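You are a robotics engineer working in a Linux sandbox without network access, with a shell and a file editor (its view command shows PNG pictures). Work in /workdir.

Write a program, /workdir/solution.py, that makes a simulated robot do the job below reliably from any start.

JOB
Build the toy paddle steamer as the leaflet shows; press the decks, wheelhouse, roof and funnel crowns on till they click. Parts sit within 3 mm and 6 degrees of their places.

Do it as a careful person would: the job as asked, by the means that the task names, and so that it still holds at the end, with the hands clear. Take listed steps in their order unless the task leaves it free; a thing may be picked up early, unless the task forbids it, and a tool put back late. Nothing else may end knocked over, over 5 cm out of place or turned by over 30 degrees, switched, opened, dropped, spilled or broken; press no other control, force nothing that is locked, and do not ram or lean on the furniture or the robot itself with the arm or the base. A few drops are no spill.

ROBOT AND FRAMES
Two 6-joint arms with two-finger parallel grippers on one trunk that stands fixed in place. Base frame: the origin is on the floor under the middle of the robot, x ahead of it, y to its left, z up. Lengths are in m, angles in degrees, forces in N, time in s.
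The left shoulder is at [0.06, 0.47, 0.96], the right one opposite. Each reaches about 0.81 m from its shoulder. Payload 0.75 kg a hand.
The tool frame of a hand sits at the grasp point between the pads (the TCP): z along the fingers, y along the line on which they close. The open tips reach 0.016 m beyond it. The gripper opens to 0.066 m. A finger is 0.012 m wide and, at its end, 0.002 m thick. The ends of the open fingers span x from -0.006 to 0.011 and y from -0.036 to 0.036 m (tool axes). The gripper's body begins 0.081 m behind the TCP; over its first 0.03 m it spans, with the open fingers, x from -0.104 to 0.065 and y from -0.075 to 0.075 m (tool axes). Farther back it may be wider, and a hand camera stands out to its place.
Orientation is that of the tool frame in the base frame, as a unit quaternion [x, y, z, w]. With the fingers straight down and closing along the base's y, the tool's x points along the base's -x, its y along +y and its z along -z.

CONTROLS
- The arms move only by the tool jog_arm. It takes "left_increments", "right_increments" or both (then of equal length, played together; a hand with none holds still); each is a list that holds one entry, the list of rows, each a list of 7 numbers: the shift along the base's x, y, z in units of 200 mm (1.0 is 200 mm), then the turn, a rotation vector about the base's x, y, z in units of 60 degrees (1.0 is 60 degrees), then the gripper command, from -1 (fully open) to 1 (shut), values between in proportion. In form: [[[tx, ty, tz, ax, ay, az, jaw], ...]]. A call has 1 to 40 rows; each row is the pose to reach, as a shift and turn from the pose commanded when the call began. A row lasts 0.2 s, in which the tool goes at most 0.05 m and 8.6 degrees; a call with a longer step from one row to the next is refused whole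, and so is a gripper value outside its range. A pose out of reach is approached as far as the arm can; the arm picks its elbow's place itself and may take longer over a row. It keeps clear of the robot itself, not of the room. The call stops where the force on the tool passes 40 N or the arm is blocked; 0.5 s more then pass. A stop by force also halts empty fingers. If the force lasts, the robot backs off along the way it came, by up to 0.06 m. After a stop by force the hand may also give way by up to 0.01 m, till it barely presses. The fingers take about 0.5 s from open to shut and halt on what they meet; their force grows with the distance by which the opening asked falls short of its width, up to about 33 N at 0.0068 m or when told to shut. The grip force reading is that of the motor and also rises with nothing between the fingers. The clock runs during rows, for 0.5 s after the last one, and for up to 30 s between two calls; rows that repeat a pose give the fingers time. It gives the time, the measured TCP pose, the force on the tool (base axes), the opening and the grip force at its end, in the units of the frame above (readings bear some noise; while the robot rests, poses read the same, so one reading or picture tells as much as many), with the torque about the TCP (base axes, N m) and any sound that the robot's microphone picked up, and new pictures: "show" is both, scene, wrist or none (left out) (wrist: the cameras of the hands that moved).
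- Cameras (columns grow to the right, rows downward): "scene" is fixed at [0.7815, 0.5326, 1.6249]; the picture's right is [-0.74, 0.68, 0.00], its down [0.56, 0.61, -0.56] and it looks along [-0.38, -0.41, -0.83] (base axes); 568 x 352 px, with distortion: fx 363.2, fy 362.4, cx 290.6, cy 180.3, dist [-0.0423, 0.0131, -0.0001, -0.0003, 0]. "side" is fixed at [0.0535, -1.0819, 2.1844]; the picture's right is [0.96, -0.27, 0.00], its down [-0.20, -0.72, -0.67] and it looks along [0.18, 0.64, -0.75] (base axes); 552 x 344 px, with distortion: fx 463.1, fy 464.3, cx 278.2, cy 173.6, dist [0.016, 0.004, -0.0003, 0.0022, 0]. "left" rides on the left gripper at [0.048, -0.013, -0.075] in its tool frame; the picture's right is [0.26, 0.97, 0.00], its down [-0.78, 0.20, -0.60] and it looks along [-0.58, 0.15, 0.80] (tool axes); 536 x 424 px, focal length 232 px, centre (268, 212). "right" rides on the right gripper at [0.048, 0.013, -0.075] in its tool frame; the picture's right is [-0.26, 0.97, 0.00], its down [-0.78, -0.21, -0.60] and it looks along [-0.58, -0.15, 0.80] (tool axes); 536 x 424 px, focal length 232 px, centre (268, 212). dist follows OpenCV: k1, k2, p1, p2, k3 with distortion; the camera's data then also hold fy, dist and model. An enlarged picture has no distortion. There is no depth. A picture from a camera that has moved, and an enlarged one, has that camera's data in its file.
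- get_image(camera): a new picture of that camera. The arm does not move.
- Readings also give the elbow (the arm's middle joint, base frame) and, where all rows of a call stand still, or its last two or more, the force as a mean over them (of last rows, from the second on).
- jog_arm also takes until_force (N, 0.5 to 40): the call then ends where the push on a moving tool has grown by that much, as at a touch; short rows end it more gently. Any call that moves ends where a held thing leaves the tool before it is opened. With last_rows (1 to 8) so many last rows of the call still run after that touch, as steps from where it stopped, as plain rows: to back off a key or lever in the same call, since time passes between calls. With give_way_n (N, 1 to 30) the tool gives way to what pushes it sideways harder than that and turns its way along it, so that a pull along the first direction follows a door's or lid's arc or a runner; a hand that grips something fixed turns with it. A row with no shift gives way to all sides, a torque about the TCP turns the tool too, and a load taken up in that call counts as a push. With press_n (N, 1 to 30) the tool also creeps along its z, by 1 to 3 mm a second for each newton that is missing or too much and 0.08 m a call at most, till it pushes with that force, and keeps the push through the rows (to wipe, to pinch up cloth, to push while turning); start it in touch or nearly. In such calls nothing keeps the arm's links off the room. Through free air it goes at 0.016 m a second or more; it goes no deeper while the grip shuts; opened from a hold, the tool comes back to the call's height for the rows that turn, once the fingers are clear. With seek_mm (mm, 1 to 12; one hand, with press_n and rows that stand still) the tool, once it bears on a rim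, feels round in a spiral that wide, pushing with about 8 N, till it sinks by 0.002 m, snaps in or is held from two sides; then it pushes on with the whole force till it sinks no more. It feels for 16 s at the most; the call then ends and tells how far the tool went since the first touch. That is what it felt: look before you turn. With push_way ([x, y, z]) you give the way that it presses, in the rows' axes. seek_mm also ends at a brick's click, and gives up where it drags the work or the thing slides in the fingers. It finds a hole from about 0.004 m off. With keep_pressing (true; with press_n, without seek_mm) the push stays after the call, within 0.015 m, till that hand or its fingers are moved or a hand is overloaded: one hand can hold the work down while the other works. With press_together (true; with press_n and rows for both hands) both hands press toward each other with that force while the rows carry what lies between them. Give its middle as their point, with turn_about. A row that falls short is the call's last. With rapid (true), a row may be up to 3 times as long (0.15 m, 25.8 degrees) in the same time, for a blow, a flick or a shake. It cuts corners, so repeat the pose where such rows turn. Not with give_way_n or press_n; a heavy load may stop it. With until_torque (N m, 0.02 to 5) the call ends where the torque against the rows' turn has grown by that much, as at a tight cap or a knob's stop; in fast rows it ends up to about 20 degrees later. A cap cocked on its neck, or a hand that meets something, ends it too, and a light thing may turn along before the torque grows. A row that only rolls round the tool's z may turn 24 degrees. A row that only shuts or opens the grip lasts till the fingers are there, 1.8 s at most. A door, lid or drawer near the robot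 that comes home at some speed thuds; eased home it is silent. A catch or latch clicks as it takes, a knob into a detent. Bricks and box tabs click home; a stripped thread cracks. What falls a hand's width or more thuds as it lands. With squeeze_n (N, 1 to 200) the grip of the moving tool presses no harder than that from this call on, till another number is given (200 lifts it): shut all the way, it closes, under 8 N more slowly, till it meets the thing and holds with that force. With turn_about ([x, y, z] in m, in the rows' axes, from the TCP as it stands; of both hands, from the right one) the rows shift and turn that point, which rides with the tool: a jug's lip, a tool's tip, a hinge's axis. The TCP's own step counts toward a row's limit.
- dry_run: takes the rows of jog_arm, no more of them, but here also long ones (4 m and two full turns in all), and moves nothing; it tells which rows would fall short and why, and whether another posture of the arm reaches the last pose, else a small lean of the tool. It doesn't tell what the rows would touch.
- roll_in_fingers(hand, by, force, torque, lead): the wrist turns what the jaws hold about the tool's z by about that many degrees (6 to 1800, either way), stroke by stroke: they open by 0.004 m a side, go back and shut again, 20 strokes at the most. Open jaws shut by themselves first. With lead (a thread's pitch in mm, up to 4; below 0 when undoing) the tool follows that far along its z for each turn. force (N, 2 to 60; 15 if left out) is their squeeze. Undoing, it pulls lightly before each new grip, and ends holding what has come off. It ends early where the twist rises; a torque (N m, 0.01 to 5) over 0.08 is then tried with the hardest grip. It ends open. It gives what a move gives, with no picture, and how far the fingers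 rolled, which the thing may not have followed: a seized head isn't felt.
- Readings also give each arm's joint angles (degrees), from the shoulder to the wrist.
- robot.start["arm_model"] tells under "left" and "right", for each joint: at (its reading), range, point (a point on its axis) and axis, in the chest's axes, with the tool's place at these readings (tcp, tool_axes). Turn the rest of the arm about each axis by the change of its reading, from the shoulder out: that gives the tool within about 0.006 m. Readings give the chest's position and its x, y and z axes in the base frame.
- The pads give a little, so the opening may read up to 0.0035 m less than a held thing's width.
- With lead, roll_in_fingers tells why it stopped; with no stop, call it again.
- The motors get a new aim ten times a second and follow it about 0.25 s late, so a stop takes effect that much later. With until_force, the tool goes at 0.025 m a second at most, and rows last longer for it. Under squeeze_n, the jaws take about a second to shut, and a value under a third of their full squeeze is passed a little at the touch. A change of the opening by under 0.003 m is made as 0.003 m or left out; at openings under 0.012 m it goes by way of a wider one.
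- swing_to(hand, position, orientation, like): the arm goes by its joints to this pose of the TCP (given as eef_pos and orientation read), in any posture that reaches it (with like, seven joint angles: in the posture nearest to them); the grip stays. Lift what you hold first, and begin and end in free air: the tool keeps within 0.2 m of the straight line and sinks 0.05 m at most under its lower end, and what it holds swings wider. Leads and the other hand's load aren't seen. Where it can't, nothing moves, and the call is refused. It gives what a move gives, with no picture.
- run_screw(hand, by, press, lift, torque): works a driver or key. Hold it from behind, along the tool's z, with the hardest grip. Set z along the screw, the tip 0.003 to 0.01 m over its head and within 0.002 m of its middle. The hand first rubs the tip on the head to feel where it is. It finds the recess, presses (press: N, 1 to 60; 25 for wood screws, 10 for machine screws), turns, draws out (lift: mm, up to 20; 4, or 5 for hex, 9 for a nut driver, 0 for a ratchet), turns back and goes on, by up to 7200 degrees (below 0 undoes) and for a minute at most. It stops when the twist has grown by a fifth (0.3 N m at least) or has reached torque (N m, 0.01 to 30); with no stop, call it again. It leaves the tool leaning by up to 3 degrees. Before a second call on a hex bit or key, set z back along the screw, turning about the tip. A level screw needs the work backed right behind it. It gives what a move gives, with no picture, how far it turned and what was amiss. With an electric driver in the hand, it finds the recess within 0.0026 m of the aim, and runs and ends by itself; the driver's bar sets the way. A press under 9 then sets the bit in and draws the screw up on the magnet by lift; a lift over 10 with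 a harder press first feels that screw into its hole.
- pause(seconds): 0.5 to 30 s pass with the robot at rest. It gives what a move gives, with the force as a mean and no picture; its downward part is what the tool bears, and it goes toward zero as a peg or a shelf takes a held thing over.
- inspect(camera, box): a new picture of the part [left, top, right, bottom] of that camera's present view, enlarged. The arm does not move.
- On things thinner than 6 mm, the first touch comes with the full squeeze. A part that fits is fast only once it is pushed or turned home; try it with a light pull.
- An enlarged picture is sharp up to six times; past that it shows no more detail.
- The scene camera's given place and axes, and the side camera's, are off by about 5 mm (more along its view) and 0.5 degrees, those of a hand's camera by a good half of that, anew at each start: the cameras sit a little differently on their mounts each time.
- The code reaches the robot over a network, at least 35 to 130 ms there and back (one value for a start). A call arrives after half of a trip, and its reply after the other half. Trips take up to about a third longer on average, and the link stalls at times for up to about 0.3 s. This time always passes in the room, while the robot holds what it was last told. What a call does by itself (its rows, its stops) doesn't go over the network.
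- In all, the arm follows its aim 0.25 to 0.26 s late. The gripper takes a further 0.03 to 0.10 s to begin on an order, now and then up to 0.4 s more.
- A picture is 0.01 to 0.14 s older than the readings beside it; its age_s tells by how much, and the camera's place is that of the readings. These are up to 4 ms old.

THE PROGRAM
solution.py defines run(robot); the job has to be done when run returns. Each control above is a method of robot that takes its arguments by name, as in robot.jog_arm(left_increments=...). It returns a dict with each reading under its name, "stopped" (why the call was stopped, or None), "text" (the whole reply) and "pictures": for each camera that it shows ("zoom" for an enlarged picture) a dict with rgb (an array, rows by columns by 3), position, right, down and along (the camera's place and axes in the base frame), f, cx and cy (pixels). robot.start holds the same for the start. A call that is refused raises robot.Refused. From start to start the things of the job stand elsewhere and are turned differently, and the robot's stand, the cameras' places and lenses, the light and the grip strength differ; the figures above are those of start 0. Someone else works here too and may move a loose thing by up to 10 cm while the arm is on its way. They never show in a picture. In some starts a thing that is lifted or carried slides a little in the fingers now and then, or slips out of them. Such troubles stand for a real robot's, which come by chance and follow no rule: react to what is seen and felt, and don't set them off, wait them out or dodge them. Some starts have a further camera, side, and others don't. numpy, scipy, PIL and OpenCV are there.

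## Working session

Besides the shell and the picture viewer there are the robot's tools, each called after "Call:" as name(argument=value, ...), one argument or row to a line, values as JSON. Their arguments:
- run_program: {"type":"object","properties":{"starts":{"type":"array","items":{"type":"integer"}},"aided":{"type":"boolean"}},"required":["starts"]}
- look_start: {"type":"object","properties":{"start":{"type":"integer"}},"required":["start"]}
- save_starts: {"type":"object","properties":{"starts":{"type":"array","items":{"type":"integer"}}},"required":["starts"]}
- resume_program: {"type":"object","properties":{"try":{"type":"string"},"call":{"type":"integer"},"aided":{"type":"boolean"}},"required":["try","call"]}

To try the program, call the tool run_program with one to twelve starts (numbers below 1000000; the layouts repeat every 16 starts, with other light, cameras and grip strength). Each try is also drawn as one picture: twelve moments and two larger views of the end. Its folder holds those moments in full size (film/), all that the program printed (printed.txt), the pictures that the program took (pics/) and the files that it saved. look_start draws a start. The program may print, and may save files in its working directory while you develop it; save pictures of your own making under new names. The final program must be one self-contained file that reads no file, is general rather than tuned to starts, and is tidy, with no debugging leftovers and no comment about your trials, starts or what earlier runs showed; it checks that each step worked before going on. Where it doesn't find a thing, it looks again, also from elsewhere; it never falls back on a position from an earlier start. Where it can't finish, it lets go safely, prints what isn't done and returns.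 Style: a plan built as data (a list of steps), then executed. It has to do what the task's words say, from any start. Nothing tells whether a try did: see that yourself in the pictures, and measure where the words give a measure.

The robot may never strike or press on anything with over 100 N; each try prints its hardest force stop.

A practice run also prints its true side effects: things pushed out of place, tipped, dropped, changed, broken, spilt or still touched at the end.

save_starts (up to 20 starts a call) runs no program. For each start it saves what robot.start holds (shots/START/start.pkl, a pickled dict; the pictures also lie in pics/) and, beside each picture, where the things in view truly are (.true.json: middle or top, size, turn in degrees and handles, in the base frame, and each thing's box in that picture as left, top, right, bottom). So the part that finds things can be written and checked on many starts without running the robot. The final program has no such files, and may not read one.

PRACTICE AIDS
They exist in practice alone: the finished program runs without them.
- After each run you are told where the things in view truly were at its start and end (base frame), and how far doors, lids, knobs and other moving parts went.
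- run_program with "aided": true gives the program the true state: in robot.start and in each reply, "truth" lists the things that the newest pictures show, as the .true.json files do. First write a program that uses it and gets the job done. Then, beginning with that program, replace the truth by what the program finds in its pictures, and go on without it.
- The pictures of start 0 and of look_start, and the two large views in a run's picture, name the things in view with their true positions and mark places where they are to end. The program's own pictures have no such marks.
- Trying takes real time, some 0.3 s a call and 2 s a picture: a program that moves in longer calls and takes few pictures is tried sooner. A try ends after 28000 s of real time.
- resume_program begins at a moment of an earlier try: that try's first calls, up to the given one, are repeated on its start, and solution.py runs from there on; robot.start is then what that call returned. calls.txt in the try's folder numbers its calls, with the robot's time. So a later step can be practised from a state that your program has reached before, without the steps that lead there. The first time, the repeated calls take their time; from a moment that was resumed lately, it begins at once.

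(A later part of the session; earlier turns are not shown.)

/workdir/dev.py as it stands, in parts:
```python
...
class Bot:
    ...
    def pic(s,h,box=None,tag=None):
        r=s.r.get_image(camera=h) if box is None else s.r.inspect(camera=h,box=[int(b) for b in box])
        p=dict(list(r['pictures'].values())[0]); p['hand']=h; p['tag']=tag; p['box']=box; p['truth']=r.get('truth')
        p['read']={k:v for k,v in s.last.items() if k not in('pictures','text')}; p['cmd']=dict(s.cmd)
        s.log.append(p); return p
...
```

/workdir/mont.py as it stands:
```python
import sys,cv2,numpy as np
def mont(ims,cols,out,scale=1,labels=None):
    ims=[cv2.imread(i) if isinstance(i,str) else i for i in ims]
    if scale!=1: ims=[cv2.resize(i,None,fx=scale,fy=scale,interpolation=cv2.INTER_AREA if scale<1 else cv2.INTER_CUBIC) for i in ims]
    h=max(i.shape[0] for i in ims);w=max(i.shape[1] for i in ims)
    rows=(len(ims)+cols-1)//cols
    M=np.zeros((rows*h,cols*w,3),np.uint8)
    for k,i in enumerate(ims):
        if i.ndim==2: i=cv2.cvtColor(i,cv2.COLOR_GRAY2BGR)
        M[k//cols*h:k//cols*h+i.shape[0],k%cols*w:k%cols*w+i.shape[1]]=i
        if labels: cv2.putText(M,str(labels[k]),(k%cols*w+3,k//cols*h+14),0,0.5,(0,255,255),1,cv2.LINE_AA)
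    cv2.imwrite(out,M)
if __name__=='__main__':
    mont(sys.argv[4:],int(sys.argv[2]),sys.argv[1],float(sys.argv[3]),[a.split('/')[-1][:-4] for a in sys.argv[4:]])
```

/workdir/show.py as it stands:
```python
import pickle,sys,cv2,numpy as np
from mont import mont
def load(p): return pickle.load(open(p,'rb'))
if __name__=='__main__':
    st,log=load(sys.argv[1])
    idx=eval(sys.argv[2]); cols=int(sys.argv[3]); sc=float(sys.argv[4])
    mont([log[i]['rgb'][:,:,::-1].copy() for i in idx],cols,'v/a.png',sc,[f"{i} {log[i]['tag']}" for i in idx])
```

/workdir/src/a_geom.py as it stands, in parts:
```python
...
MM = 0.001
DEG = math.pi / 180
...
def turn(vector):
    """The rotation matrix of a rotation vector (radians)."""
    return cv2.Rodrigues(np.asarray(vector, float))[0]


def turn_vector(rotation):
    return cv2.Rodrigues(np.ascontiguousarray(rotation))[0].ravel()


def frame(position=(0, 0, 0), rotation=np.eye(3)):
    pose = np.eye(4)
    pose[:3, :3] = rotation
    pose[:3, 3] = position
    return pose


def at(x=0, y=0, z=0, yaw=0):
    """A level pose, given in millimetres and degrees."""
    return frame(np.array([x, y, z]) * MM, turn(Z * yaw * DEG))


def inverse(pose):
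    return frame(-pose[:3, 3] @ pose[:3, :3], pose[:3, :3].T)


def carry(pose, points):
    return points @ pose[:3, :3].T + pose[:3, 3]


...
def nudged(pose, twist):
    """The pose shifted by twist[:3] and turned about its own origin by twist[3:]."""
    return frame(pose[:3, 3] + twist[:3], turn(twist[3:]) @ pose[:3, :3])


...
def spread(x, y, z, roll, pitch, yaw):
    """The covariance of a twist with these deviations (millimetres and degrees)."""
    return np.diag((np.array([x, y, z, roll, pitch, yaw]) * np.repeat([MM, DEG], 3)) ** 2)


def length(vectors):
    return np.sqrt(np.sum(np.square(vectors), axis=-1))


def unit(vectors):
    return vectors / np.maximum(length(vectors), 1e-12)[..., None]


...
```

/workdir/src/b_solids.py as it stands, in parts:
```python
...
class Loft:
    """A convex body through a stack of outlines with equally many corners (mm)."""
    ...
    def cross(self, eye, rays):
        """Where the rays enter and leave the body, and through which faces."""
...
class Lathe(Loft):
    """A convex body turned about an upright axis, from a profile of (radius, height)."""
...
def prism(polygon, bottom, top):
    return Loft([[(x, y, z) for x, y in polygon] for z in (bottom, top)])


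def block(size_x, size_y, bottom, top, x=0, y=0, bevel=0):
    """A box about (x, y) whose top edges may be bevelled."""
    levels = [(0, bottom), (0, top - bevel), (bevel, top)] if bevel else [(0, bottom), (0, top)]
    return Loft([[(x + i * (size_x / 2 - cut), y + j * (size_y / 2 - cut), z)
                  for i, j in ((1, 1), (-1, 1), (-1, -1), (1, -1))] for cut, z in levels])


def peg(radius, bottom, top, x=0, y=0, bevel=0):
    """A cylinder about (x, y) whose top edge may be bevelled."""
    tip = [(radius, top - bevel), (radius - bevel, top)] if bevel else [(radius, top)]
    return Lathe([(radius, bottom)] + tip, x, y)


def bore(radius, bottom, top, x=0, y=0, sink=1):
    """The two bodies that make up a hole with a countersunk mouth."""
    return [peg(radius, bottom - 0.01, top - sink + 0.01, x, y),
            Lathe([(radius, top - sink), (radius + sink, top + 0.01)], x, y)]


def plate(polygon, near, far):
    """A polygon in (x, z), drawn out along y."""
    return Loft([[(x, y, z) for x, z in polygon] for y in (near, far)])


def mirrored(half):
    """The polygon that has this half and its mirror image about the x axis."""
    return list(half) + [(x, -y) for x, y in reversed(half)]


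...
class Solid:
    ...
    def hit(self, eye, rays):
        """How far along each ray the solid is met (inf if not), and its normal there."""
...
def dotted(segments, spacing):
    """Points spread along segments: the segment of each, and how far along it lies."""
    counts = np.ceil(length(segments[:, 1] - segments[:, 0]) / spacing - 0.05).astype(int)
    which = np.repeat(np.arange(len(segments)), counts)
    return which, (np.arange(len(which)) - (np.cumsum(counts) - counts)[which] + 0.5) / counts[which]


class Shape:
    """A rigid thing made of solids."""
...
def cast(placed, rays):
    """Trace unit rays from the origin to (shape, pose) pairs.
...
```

View /workdir/v/a.png

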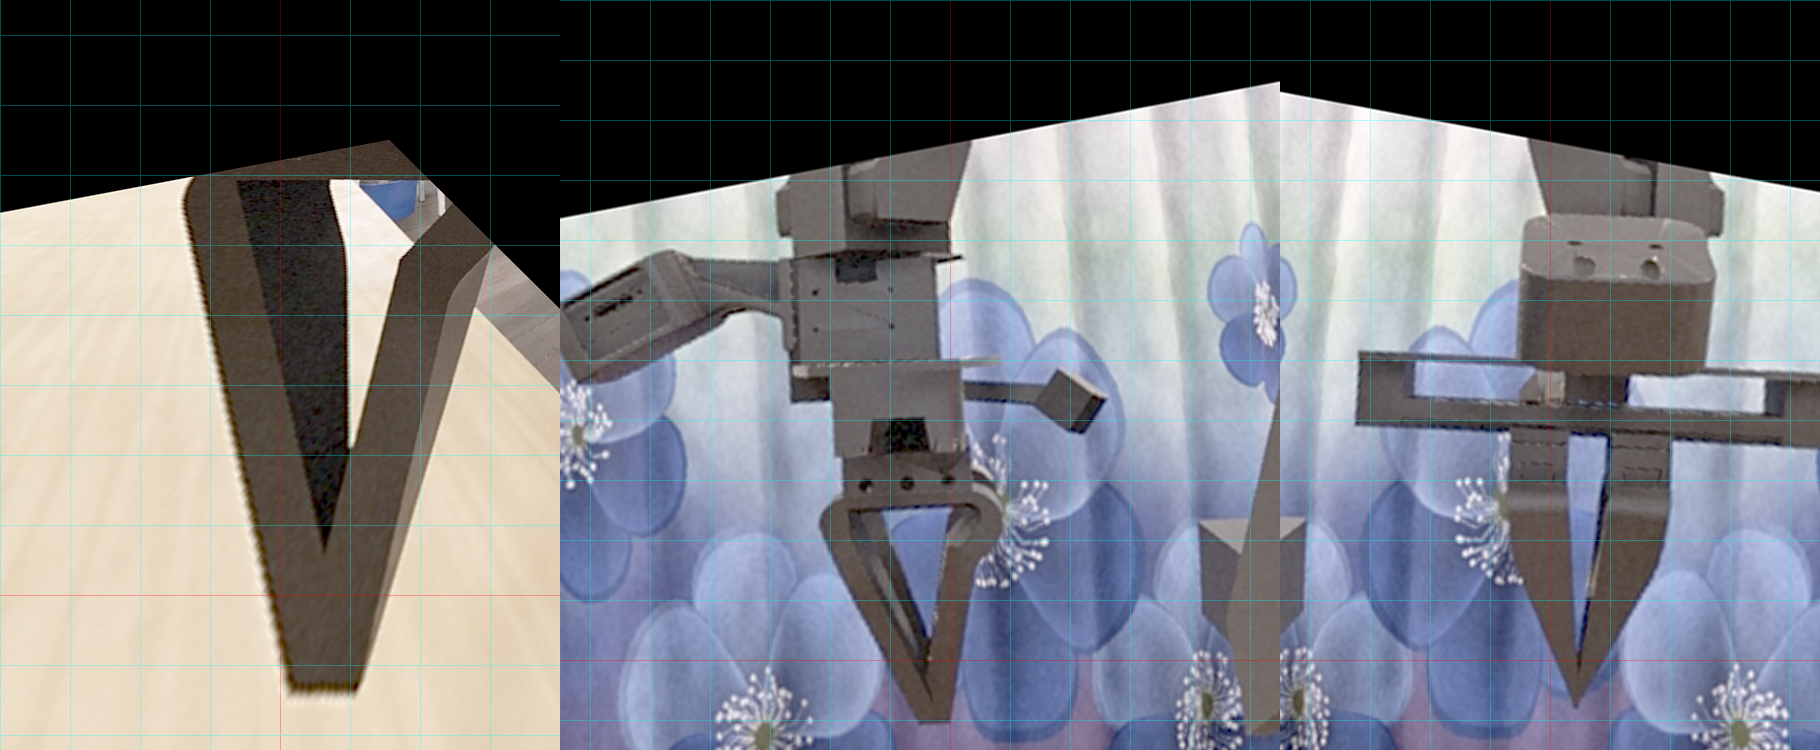

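```bash
cd /workdir && cat > src/d_sight.py <<'EOF'
from b_solids import *


# ---------------------------------------------------------------- pictures

WOOD = np.array([0.80, 0.69, 0.53], np.float32)     # the table's colour once balanced

# Ranges of hue (degrees), saturation and value in a balanced picture.
COLOURS = {
    'table': ((28, 48), (0.23, 0.48), (0.30, 1.20)),
    'beech': ((24, 42), (0.36, 0.75), (0.25, 1.20)),
    'red': ((-20, 9), (0.38, 1.00), (0.12, 1.30)),
    'orange': ((13, 29), (0.68, 1.00), (0.20, 1.30)),
    'yellow': ((41, 60), (0.52, 1.00), (0.30, 1.40)),
    'green': ((85, 155), (0.30, 1.00), (0.10, 1.20)),
    'teal': ((158, 200), (0.30, 1.00), (0.12, 1.20)),
    'blue': ((205, 240), (0.40, 1.00), (0.12, 1.30)),
    'brown': ((12, 30), (0.55, 0.95), (0.12, 0.65)),
    'white': ((-180, 180), (0.00, 0.19), (0.50, 2.00)),
    'steel': ((-180, 180), (0.00, 0.19), (0.35, 2.00)),
    'grey': ((-180, 180), (0.00, 0.25), (0.15, 0.62)),
    'black': ((-180, 180), (0.00, 1.00), (0.00, 0.30)),
}


def likeness(colour, hsv):
    """How well (0 to 1) each of these pixels passes for a colour."""
    (h0, h1), (s0, s1), (v0, v1) = COLOURS[colour]
    hue = np.abs((hsv[..., 0] - (h0 + h1) / 2 + 180) % 360 - 180) - (h1 - h0) / 2
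    saturation = np.maximum(s0 - hsv[..., 1], hsv[..., 1] - s1)
    value = np.maximum(v0 - hsv[..., 2], hsv[..., 2] - v1)
    return np.clip(1 - np.maximum(hue / 6, np.maximum(saturation, value) / 0.08), 0, 1)


def camera_pose(picture):
    axes = np.array([picture['right'], picture['down'], picture['along']], float).T
    return frame(picture['position'], turn(turn_vector(axes)))


class Picture:
    """A hand camera's picture, colour-balanced on the table's wood."""

    def __init__(self, picture, wood):
        self.focal = picture['f']
        self.centre = np.array([picture['cx'], picture['cy']]) - 0.5
        raw = cv2.GaussianBlur(picture['rgb'].astype(np.float32) / 255, (0, 0), 0.8)
        self.size = np.array(raw.shape[1::-1])
        pixels = raw[::6, ::6]
        hue, saturation, value = cv2.split(cv2.cvtColor(pixels, cv2.COLOR_RGB2HSV))
        wooden = (abs(hue - 39) < 17) & (abs(saturation - 0.33) < 0.19) & (value > 0.35)
        if wooden.sum() > 150:
            wood = np.median(pixels[wooden & (value >= np.percentile(value[wooden], 30))], axis=0)
        self.wood = wood
        self.rgb = raw * (WOOD / wood)

    def project(self, points):
        """The pixels of points given in the camera's frame."""
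        return points[..., :2] / np.maximum(points[..., 2:], 0.005) * self.focal + self.centre

    def rays(self, pixels):
        flat = (pixels - self.centre) / self.focal
        return unit(np.concatenate([flat, np.ones_like(flat[..., :1])], -1))

    def shows(self, pixels, border=3):
        return ((pixels >= border) & (pixels <= self.size - 1 - border)).all(-1)

    def sample(self, pixels):
        return cv2.remap(self.rgb, pixels.astype(np.float32), None, cv2.INTER_LINEAR,
                         borderMode=cv2.BORDER_REPLICATE)


# ---------------------------------------------------------------- fitting a shape to edges

class Outline:
    """Points on the edges that a shape would show; poses are in the camera's frame."""

    def __init__(self, picture, shape, pose, others):
        segments = shape.segments(-pose[:3, 3] @ pose[:3, :3])
        distance = length(carry(pose, shape.middle))
        which, along = dotted(segments, max(shape.radius / 45, 1 * MM, 3 * distance / picture.focal))
        step = segments[which, 1] - segments[which, 0]
        local = segments[which, 0] + along[:, None] * step
        points = carry(pose, local)
        placed = [(shape, pose)] + others
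        rows = np.flatnonzero(picture.shows(picture.project(points)))
        rows = rows[cast(placed, unit(points[rows]))[0] > length(points[rows]) - 1.2 * MM]
        points, step, count = points[rows], step[rows] @ pose[:3, :3].T, len(rows)
        pixels = picture.project(points)
        tangent = unit(picture.project(points + unit(step) * 0.1 * MM) - pixels)
        across = tangent[:, ::-1] * (1, -1)
        gap = np.maximum(0.4 * MM * picture.focal / points[:, 2:], 1.3)
        sides = np.concatenate([pixels - gap * across, pixels + gap * across])
        depth, owner, colour, normal = (
            values.reshape(2, count, *values.shape[1:]) for values in cast(placed, picture.rays(sides)))
        depth = np.minimum(depth, 9) - length(points)
        slack = 1.5 * MM + 4 * gap[:, 0] * points[:, 2] / picture.focal
        rim = (colour[0] != colour[1]) | (owner[0] != owner[1])
        crease = (np.sum(normal[0] * normal[1], -1) < 0.8) | (abs(depth[0] - depth[1]) > slack)
        own = ((owner == 0) & (abs(depth) < 1.5 * slack)).any(0)
        covered = ((owner > 0) & (depth < -slack)).any(0)
        keep = (rim | crease) & own & ~covered
        self.which, self.along = which[rows][keep], along[rows][keep]
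        self.local, self.pixels, self.across = local[rows][keep], pixels[keep], across[keep]
        self.colours = colour[:, keep]
        self.contrast = self.colours[0] != self.colours[1]

    def evidence(self, picture, reach):
        """For each point, how much each offset across the edge looks like that edge.

        Gives the scores (zero but at gradient peaks) and the offsets' sub-pixel places.
        """
        steps = np.arange(-reach - 3, reach + 4)
        grid = self.pixels[:, None] + steps[:, None] * self.across[:, None]
        along = (self.across[:, ::-1] * (1, -1))[:, None]
        rgb = (picture.sample(grid - along) + picture.sample(grid + along)) / 2
        slope = length(rgb[:, 2:] - rgb[:, :-2])
        before, here, after = slope[:, 1:-3], slope[:, 2:-2], slope[:, 3:-1]
        peak = (here >= before) & (here > after)
        place = steps[3:-3] + np.where(peak, (after - before) / (4 * here - 2 * (before + after) + 1e-9), 0)
        hsv = cv2.cvtColor(rgb, cv2.COLOR_RGB2HSV)
        like = np.zeros((2,) + rgb.shape[:2])
        for colour in set(self.colours.ravel()):
            for side, chosen in enumerate(self.colours == colour):
                like[side, chosen] = likeness(colour, hsv[chosen])
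        own = np.stack([like[0, :, :-6], like[1, :, 6:]])
        beyond = np.stack([like[0, :, 6:], like[1, :, :-6]])
        own = np.maximum(own, np.stack([like[0, :, 1:-5], like[1, :, 5:-1]]))
        own = np.where((self.colours == 'table')[..., None], np.maximum(own, 0.7 * (1 - beyond[::-1])), own)
        fitting = (0.25 + 0.75 * own[0]) * (0.25 + 0.75 * own[1])
        strength = here ** 2 / (here ** 2 + 0.035 ** 2)
        return peak * strength * fitting * np.where(self.contrast, 1, 0.6)[:, None], place

    def offsets(self, picture, pose):
        """The points' offsets across their edges at this pose, and the rates by twist."""
        points = carry(pose, self.local)
        offset = np.sum((picture.project(points) - self.pixels) * self.across, 1)
        depth = points[:, 2:]
        rate = np.c_[self.across, -np.sum(self.across * points[:, :2] / depth, 1)] * picture.focal / depth
        return offset, np.c_[rate, np.cross(points - pose[:3, 3], rate)]


@dataclass
class Fit:
    pose: np.ndarray            # in the camera's frame
    information: np.ndarray     # what the edges tell about a twist of that pose
    pull: np.ndarray            # and which way they pull it
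    quality: float              # the share of the outline that was found
    outline: Outline


DRAWS = np.random.default_rng(0).standard_normal((5, 400, 6))


def root(covariance):
    values, vectors = np.linalg.eigh(covariance)
    return vectors * np.sqrt(np.maximum(values, 1e-14))


def best_draw(score, rates, start):
    """The whitened twist near `start` under which the outline meets most evidence."""
    reach = score.shape[1] // 2
    rows = np.arange(0, len(score), 1 + len(score) // 200)
    score, rates = score[rows], rates[rows]
    steps = np.arange(-reach, reach + 1)
    best, mean, scatter = start, start, np.eye(6) * 1.2
    for draws in DRAWS:
        blur = max(1.0, 0.35 * np.median(length(rates @ scatter)))
        kernel = np.exp(-0.5 * ((steps[:, None] - steps) / blur) ** 2)
        soft = np.pad((score ** 3 @ kernel ** 3) ** (1 / 3), ((0, 0), (1, 1)))
        tries = np.vstack([best, mean + draws @ scatter.T])
        columns = np.clip(np.rint((tries - start) @ rates.T).astype(int) + reach + 1, 0, 2 * reach + 2)
        merit = soft[np.arange(len(rows)), columns].mean(1) - 0.004 * np.sum(tries ** 2, 1)
        elite = tries[np.argsort(-merit)[:20]]
        best, mean = elite[0], elite[:8].mean(0)
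        scatter = root((elite - mean).T @ (elite - mean) / len(elite) + 0.03 * scatter @ scatter.T)
    return best


def fit_shape(picture, shape, pose, covariance, others):
    """Fit a shape to the picture's edges, from a pose known to within `covariance`."""
    scale = root(covariance)
    state = np.zeros(6)
    for coarse in (True, True, False):
        outline = Outline(picture, shape, nudged(pose, scale @ state), others)
        if len(outline.local) < 12:
            return None
        rates = outline.offsets(picture, nudged(pose, scale @ state))[1] @ scale
        doubt = np.percentile(length(rates), 80)
        score, place = outline.evidence(picture, int(np.clip(3 * doubt + 4, 6, 60)) if coarse else 6)
        if coarse:
            state = best_draw(score, rates, state)
        noise = np.hypot(0.35, 0.12 * MM * picture.focal / carry(pose, outline.local)[:, 2])
        rows = np.arange(len(score))
        for width in (4, 3, 2, 1.5, 1.5):
            offset, rates = outline.offsets(picture, nudged(pose, scale @ state))
            miss = place - offset[:, None]
            merit = score / (1 + (miss / (width * noise[:, None])) ** 2 / 2) ** 2
            choice = merit.argmax(1)
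            miss, merit = miss[rows, choice], merit[rows, choice]
            weight = merit / noise ** 2 / (1 + merit.sum() / 30)
            information, pull = rates.T @ (rates * weight[:, None]), rates.T @ (weight * miss)
            change = np.linalg.solve(scale.T @ information @ scale + np.eye(6), scale.T @ pull - state)
            state = state + change
        if np.percentile(abs(offset), 90) < 2.5:
            break
    outline.found, outline.merit, outline.miss = place[rows, choice], merit, miss  # DEV
    worth = np.where(outline.contrast, 1, 0.3)
    quality = np.average(np.minimum(merit / 0.35, 1), weights=worth)
    return Fit(nudged(pose, scale @ state), information, pull - information @ scale @ change, quality, outline)
EOF
cat > pshapes.py <<'EOF'
import sys; sys.path.insert(0,'/workdir/src')
from d_sight import *
import json,os
VAL=json.load(open('/workdir/dims.json')) if os.path.exists('/workdir/dims.json') else {}
USED={}
def build(kind,over={}):
    def d(n,v):
        k=kind+'.'+n; VAL.setdefault(k,v); USED.setdefault(kind,{})[k]=1
        return VAL[k]+over.get(k,0)
    return globals()['_'+kind](d)
def _hull(d):
    H=d('H',34); st=d('stern',-95); w=36; wb=d('wb',35.5)
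    xs=(76,86,96,106,116,126,134,138.5)
    top=mirrored([(st,w),(66,w)]+[(x,d(f'y{x}',y)) for x,y in zip(xs,(35.5,34,30.5,26,20,13,7,3))]+[(140,1)])
    bot=mirrored([(d('sb',-95),wb),(66,wb)]+[(x,d(f'b{x}',y)) for x,y in zip(xs,(35,33.5,30,25.5,19.5,12.5,6.5,2.5))]+[(139.5,1)])
    body=Loft([[(x,y,0) for x,y in bot],[(x,y,H) for x,y in top]])
    r0,r1,rw=d('r0',-89),d('r1',81),d('rw',29.7); L=d('ledge',26); F=d('floor',3)
    rec=prism(mirrored([(r0,rw),(d('cx',69),rw),(r1,d('cy',18))]),L,H+.01)
    h0,h1=d('h0',-85),d('h1',68)
    hold=block(h1-h0,2*d('hw',25),F,L+.01,(h0+h1)/2)
    S=[Solid('red',body,[rec,hold,peg(d('mr',4.7),H-14,H+.01,d('mx',95))]),Solid('red',peg(d('br',4.5),H,48,d('bx',121),bevel=d('bb',1)))]
    ph=d('ph',7); t=d('pt',2)
    for n,x,a,b in(('m',-52,46,24),('b',27,58,20)):
        x=d(n+'px',x);a=d(n+'pa',a);b=d(n+'pb',b)
        S.append(Solid('red',block(a+2*t,b+2*t,F,ph,x),[block(a,b,F,ph+.01,x)]))
    yi,yo,oz,ot=d('oi',27),d('oo',35),d('oz',16),d('ot',34); sx,sw,sz,cw,cz=d('sx',-123),d('sw',3),d('sz',24),d('scw',5),d('scz',31)
    for m in(1,-1):
        a,b=sorted((m*yi,m*yo))
        S.append(Solid('red',block(st+140,yo-yi,oz,ot,(st-140)/2,m*(yi+yo)/2),[plate([(sx-sw,cz),(sx+sw,cz),(sx+cw,ot+.01),(sx-cw,ot+.01)],a-.01,b+.01),plate([(sx-sw,sz),(sx+sw,sz),(sx+sw,cz+.01),(sx-sw,cz+.01)],a-.01,b+.01)]))
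    return Shape(*S)
def _main(d):
    T=d('T',8); hy=d('hy',19)
    holes=[h for x in(d('hx0',-63),d('hx1',55)) for y in(hy,-hy) for h in bore(d('hr',4),0,T,x,y,d('sink',1))]
    return Shape(Solid('yellow',prism(mirrored([(-84,29),(d('cx',72.5),29),(84,d('cy',17.5))]),0,T),holes),Solid('white',block(d('ba',68),d('bb',32),T,d('top',17),d('bx',-4),bevel=d('bev',1))))
def _upper(d):
    T=d('T',8); hy=d('hy',19);hx=d('hx',59)
    holes=[h for x in(hx,-hx) for y in(hy,-hy) for h in bore(d('hr',4),0,T,x,y,d('sink',1))]
    return Shape(Solid('white',block(d('a',138),d('b',55),0,T),holes),Solid('white',block(d('ba',21),d('bb',31),T,d('bt',13),d('bx',35),bevel=d('bev',1))),
      *[Solid('white',peg(d('pr',4.7),T,d('pt',20),x,bevel=d('pb',1))) for x in(d('p0',-36),d('p1',-3))])
def _saloon(d): return Shape(Solid('blue',block(76,40,0,26),[block(d('a',70),d('b',34),-.01,26.01)]))
def _house(d): H=d('H',24); return Shape(Solid('teal',block(d('A',28),d('B',38),0,H),[block(d('a',22),d('b',32),-.01,H+.01)]))
def _roof(d):
    z0,z1=d('z0',5),d('z1',8)
    return Shape(Solid('red',block(d('A',32),d('B',42),z0,z1)),Solid('red',block(21,31,0,z0),exact=False),Solid('yellow',peg(d('kr',5),z1,d('kt',18),bevel=d('kb',1.2))))
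def _motor(d): return Shape(Solid('grey',block(44,22,0,d('H',18))))
def _ballast(d): return Shape(Solid('steel',block(56,18,13,14)),Solid('table',block(56,18,0,13)))
def _pillar(d):
    r=d('pr',3.5); z=d('z',7)
    return Shape(Solid('white',peg(d('r',6),z,40-z)),Solid('white',peg(r,40-z,40,bevel=d('b',.8))),Solid('white',peg(r,0,z)))
def _funnel(d):
    r=d('r',9); b0,b1=d('b0',27),d('b1',33); hr=d('hr',5)
    return Shape(Solid('yellow',peg(r,0,b0),[peg(hr,-.01,b0+.01)]),Solid('red',peg(r+.2,b0,b1),[peg(r,b0-.01,b1+.01)]),Solid('yellow',peg(r,b0,44),bore(hr,b0,44,sink=d('s',1))))
def _crown(d):
    return Shape(Solid('black',peg(d('r',12.5),d('z',8),13),bore(d('hr',5),8,13,sink=d('s',2))),Solid('black',peg(d('r0',12.3),0,d('z',8)),[peg(9.4,-.01,8.01)]))
def _mast(d):
    z0,z1=14,d('z1',76)
    return Shape(Solid('brown',peg(d('r',6),z0,z1)),Solid('brown',peg(d('pr',3),z1,94,bevel=d('b',.8))),Solid('brown',peg(4.2,0,z0)))
def _flag(d):
    r=d('r',6);t=d('t',1.2);z0,z1,zm=d('z0',1),d('z1',17),d('zm',9); tip=d('tip',32)
    return Shape(Solid('green',peg(r,0,18),bore(d('hr',3.4),0,18,sink=d('s',.8))),Solid('green',plate([(r-.5,z0),(tip,zm),(r-.5,z1)],-t,t)))
def _ring(d):
    R,r=d('R',8.8),d('r',3.8); a=np.radians([-90,-50,-15,15,50,90])
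    return Shape(Solid('orange',Lathe(list(zip(R+r*np.cos(a),4+4*np.sin(a)))),[Lathe([(R,-.01),(R-r*.8,1.3)]),peg(R-r,1.29,6.71),Lathe([(R-r*.8,6.7),(R,8.01)])]))
def _wheel(d):
    R,h,t,rd,hd=d('R',23.5),d('h',23),d('t',1.2),d('rd',19),d('hd',24)
    S=[Solid('steel',peg(d('ar',2.6),-35,35))]+[Solid('orange',peg(rd,a,a+d('dt',2.5))) for a in(-hd,hd-d('dt',2.5))]
    for k in range(4):
        c,s=np.cos(k*np.pi/4),np.sin(k*np.pi/4)
        S.append(Solid('orange',prism([(c*x-s*y,s*x+c*y) for x,y in((R,t),(-R,t),(-R,-t),(R,-t))],-h,h)))
    return Shape(*S)
def _rack(d):
    H=d('H',18); y0,y1,x0,x1=d('y0',-62),d('y1',18),d('x0',-22),d('x1',158)
    holes=[h for k in range(4) for h in bore(d('hr',4),H-8,H,d('hx',0)+k*d('hs',44),d('hy',-44),d('s',1))]+[peg(4.7,4,H+.01)]
    return Shape(Solid('beech',block(x1-x0,y1-y0,0,H,(x0+x1)/2,(y0+y1)/2),holes),Solid('beech',peg(d('fr',2.8),H,d('ft',34),d('fx',75))),Solid('beech',peg(d('rr',3.6),H,d('rt',32),130)))
def _finger(d,m=1):
    zt=d('zt',15)
    def ring(z,x0,x1,y0,y1): return [(x0,m*y0,z),(x1,m*y0,z),(x1,m*y1,z),(x0,m*y1,z)]
    mid=ring(-40,d('m0',-21),d('m1',22),d('mi',5),d('mo',25))
    return Shape(Solid('black',Loft([ring(zt,d('t0',-4),d('t1',7),d('ti',0),d('to',1.5)),mid])),
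        Solid('black',Loft([ring(-39.9,-22,23,4.5,26),ring(-48,-26,28,5,28),ring(-57,-27,29,5.5,28),ring(-82,-21,22,6,28)]),exact=False))
def _fingerm(d): return None
def finger(m,over={}):
    def d(n,v):
        k='finger.'+n; VAL.setdefault(k,v); USED.setdefault('finger',{})[k]=1
        return VAL[k]+over.get(k,0)
    return _finger(d,m)
KINDS='hull main upper saloon house roof motor ballast pillar funnel crown mast flag ring wheel rack'.split()
NAME={'boat hull':'hull','ballast bar':'ballast','clockwork motor':'motor','paddle wheel':'wheel','deck pillar':'pillar','boat funnel':'funnel','boat saloon':'saloon','boat mast':'mast','boat flag':'flag','life ring':'ring','main deck':'main','funnel crown':'crown','upper deck':'upper','wheelhouse':'house'}
def truth_pose(t):
    k=NAME.get(t['name']) or ('roof' if 'roof' in t['name'] else 'house' if 'house' in t['name'] else None)
    T=frame([*t['centre'][:2],t['foot_top_z'][0]],turn(Z*t['yaw']*DEG))
    if k=='flag': T=T@at(-13)
    if k=='wheel': T=frame(t['centre'],turn(Z*(t['yaw'])*DEG)@turn(X*np.pi/2)@turn(Z*np.pi/8))
    return k,T
def draw(pic,outs,scale=1):
    im=(np.clip(pic.rgb[:,:,::-1],0,1)**0.8*255).astype(np.uint8); im=cv2.resize(im,None,fx=scale,fy=scale,interpolation=cv2.INTER_CUBIC)
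    for o,pose in outs:
        px=pic.project(carry(pose,o.local)); m=getattr(o,'merit',np.ones(len(px)))
        for (u,v),w in zip(px,m):
            cv2.circle(im,(int(((u+.5)*scale-.5)*16),int(((v+.5)*scale-.5)*16)),12,(0,255,0) if w>.25 else (255,0,255),-1,cv2.LINE_AA,4)
    return im
EOF
cat > t1.py <<'EOF'
from pshapes import *
from show import *
import time
st,log=load('runs/008_start7/log.pkl')
seen={}
for p in log:
    for t in p['truth'] or []: seen[t['name'],tuple(t['centre'])]=t
print(len(seen),[k for k in seen])
import dev
print(dev.hit(log[27],(250,235),0.752),dev.hit(log[1],(258,184),0.747))
EOF
python3 t1.py
```

```text
Traceback (most recent call last):
  File "/workdir/t1.py", line 7, in <module>
    for t in p['truth'] or []: seen[t['name'],tuple(t['centre'])]=t
             ~^^^^^^^^^
KeyError: 'truth'
```

```bash
cd /workdir && cat > t1.py <<'EOF'
from pshapes import *
from show import *
import time,dev
st,log=load('runs/008_start7/log.pkl')
tr=load('runs/016_start7/log.pkl')[1][0]['truth']
parts=[list(truth_pose(t)) for t in tr]
r=dev.hit(log[27],(250,235),0.752); print(r)
a,b=dev.hit(log[27],(100,165),0.742),dev.hit(log[27],(348,75),0.742); yaw=np.degrees(np.arctan2(*(b-a)[1::-1]))+90; print(length(b-a),yaw)
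parts+=[['crown',at(356,-297,734)],['upper',at(516,-192,734,95)],['house',at(429,-226,734,-152)],['roof',at(r[0]*1e3,r[1]*1e3,734,yaw)],['rack',at(372,383,734,-90)]]
pickle.dump(parts,open('parts7.pkl','wb'))
SH={k:build(k) for k in KINDS}; FG={m:finger(m) for m in(1,-1)}
ims=[]
for i in eval(sys.argv[1]):
    p=log[i]; h=p['hand']; pic=Picture(p,WOOD); C=inverse(camera_pose(p))
    tool=frame(p['read'][h+'_eef_pos'],dev.Rot.from_quat(p['read'][h+'_orientation']).as_matrix())
    pl=[(SH[k],C@T) for k,T in parts]+[(FG[m],C@tool@at(y=33*m)) for m in(1,-1)]
    outs=[]
    for j,(s,T) in enumerate(pl):
        t0=time.time()
        f=fit_shape(pic,s,T,spread(3,3,2,1.5,1.5,3),pl[:j]+pl[j+1:])
        if f: outs.append((f.outline,f.pose)); print(i,parts[j][0] if j<len(parts) else 'f',len(f.outline.local),round(f.quality,2),round(time.time()-t0,2),end='|')
    ims.append(draw(pic,outs))
mont(ims,4,'v/a.png',0.9)
EOF
export OMP_NUM_THREADS=1 OPENBLAS_NUM_THREADS=1; python3 t1.py "[3,13,19,29,35,45,49,53,61,71,77,85,95,107,125,137]"
```

```text
[ 0.35237747 -0.1459242   0.752     ]
0.04287961023405533 230.24208273440487
3 crown 337 0.7 0.02|3 f 55 0.96 0.01|13 upper 37 0.93 0.01|13 house 445 0.79 0.02|13 roof 61 0.91 0.01|13 f 42 0.95 0.01|19 upper 912 0.68 0.03|19 house 164 0.71 0.01|19 f 127 0.88 0.02|19 f 101 0.96 0.01|29 roof 346 0.74 0.02|29 f 59 0.91 0.01|35 hull 129 0.58 0.02|35 wheel 710 0.57 0.04|35 funnel 118 0.71 0.02|35 f 96 0.92 0.01|35 f 62 0.98 0.01|45 hull 445 0.48 0.03|45 ballast 46 0.88 0.01|45 wheel 90 0.57 0.01|45 pillar 124 0.51 0.01|45 funnel 302 0.75 0.01|45 upper 216 0.42 0.02|45 f 120 1.0 0.02|45 f 107 0.99 0.01|49 hull 513 0.41 0.03|49 wheel 387 0.55 0.02|49 upper 141 0.58 0.02|49 roof 201 0.73 0.01|49 f 112 0.98 0.02|49 f 106 0.92 0.01|53 hull 23 1.0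 0.01|53 wheel 250 0.63 0.02|53 funnel 438 0.85 0.03|53 f 67 0.95 0.01|61 motor 252 0.69 0.02|61 f 37 0.99 0.01|61 f 37 0.59 0.01|71 hull 92 0.68 0.02|71 pillar 162 0.9 0.02|71 rack 20 0.99 0.01|71 f 16 0.96 0.01|71 f 66 0.96 0.01|77 hull 858 0.55 0.04|77 ballast 267 0.88 0.02|77 wheel 123 0.45 0.01|77 pillar 66 0.53 0.01|77 funnel 312 0.56 0.02|77 f 106 0.89 0.01|77 f 116 0.98 0.02|85 hull 867 0.62 0.03|85 wheel 459 0.43 0.02|85 funnel 44 0.89 0.01|85 f 100 0.88 0.01|85 f 119 0.89 0.02|95 saloon 28 0.72 0.01|95 ring 399 0.47 0.02|95 rack 232 0.7 0.02|95 f 28 0.92 0.01|95 f 41 0.92 0.01|107 pillar 111 0.66 0.01|107 saloon 567 0.93 0.02|107 mast 210 0.86 0.02|107 main 605 0.38 0.03|107 rack 113 0.85 0.02|107 f 57 0.75 0.01|107 f 90 0.93 0.02|125 pillar 175 0.72 0.01|125 saloon 437 0.88 0.02|125 mast 217 0.88 0.02|125 flag 247 0.17 0.02|125 ring 242 0.32 0.01|125 main 108 0.56 0.01|125 rack 664 0.43 0.03|125 f 80 0.82 0.01|125 f 102 0.87 0.02|137 pillar 139 0.9 0.02|137 flag 240 0.17 0.02|137 rack 283 0.51 0.02|137 f 39 0.98 0.01|
```

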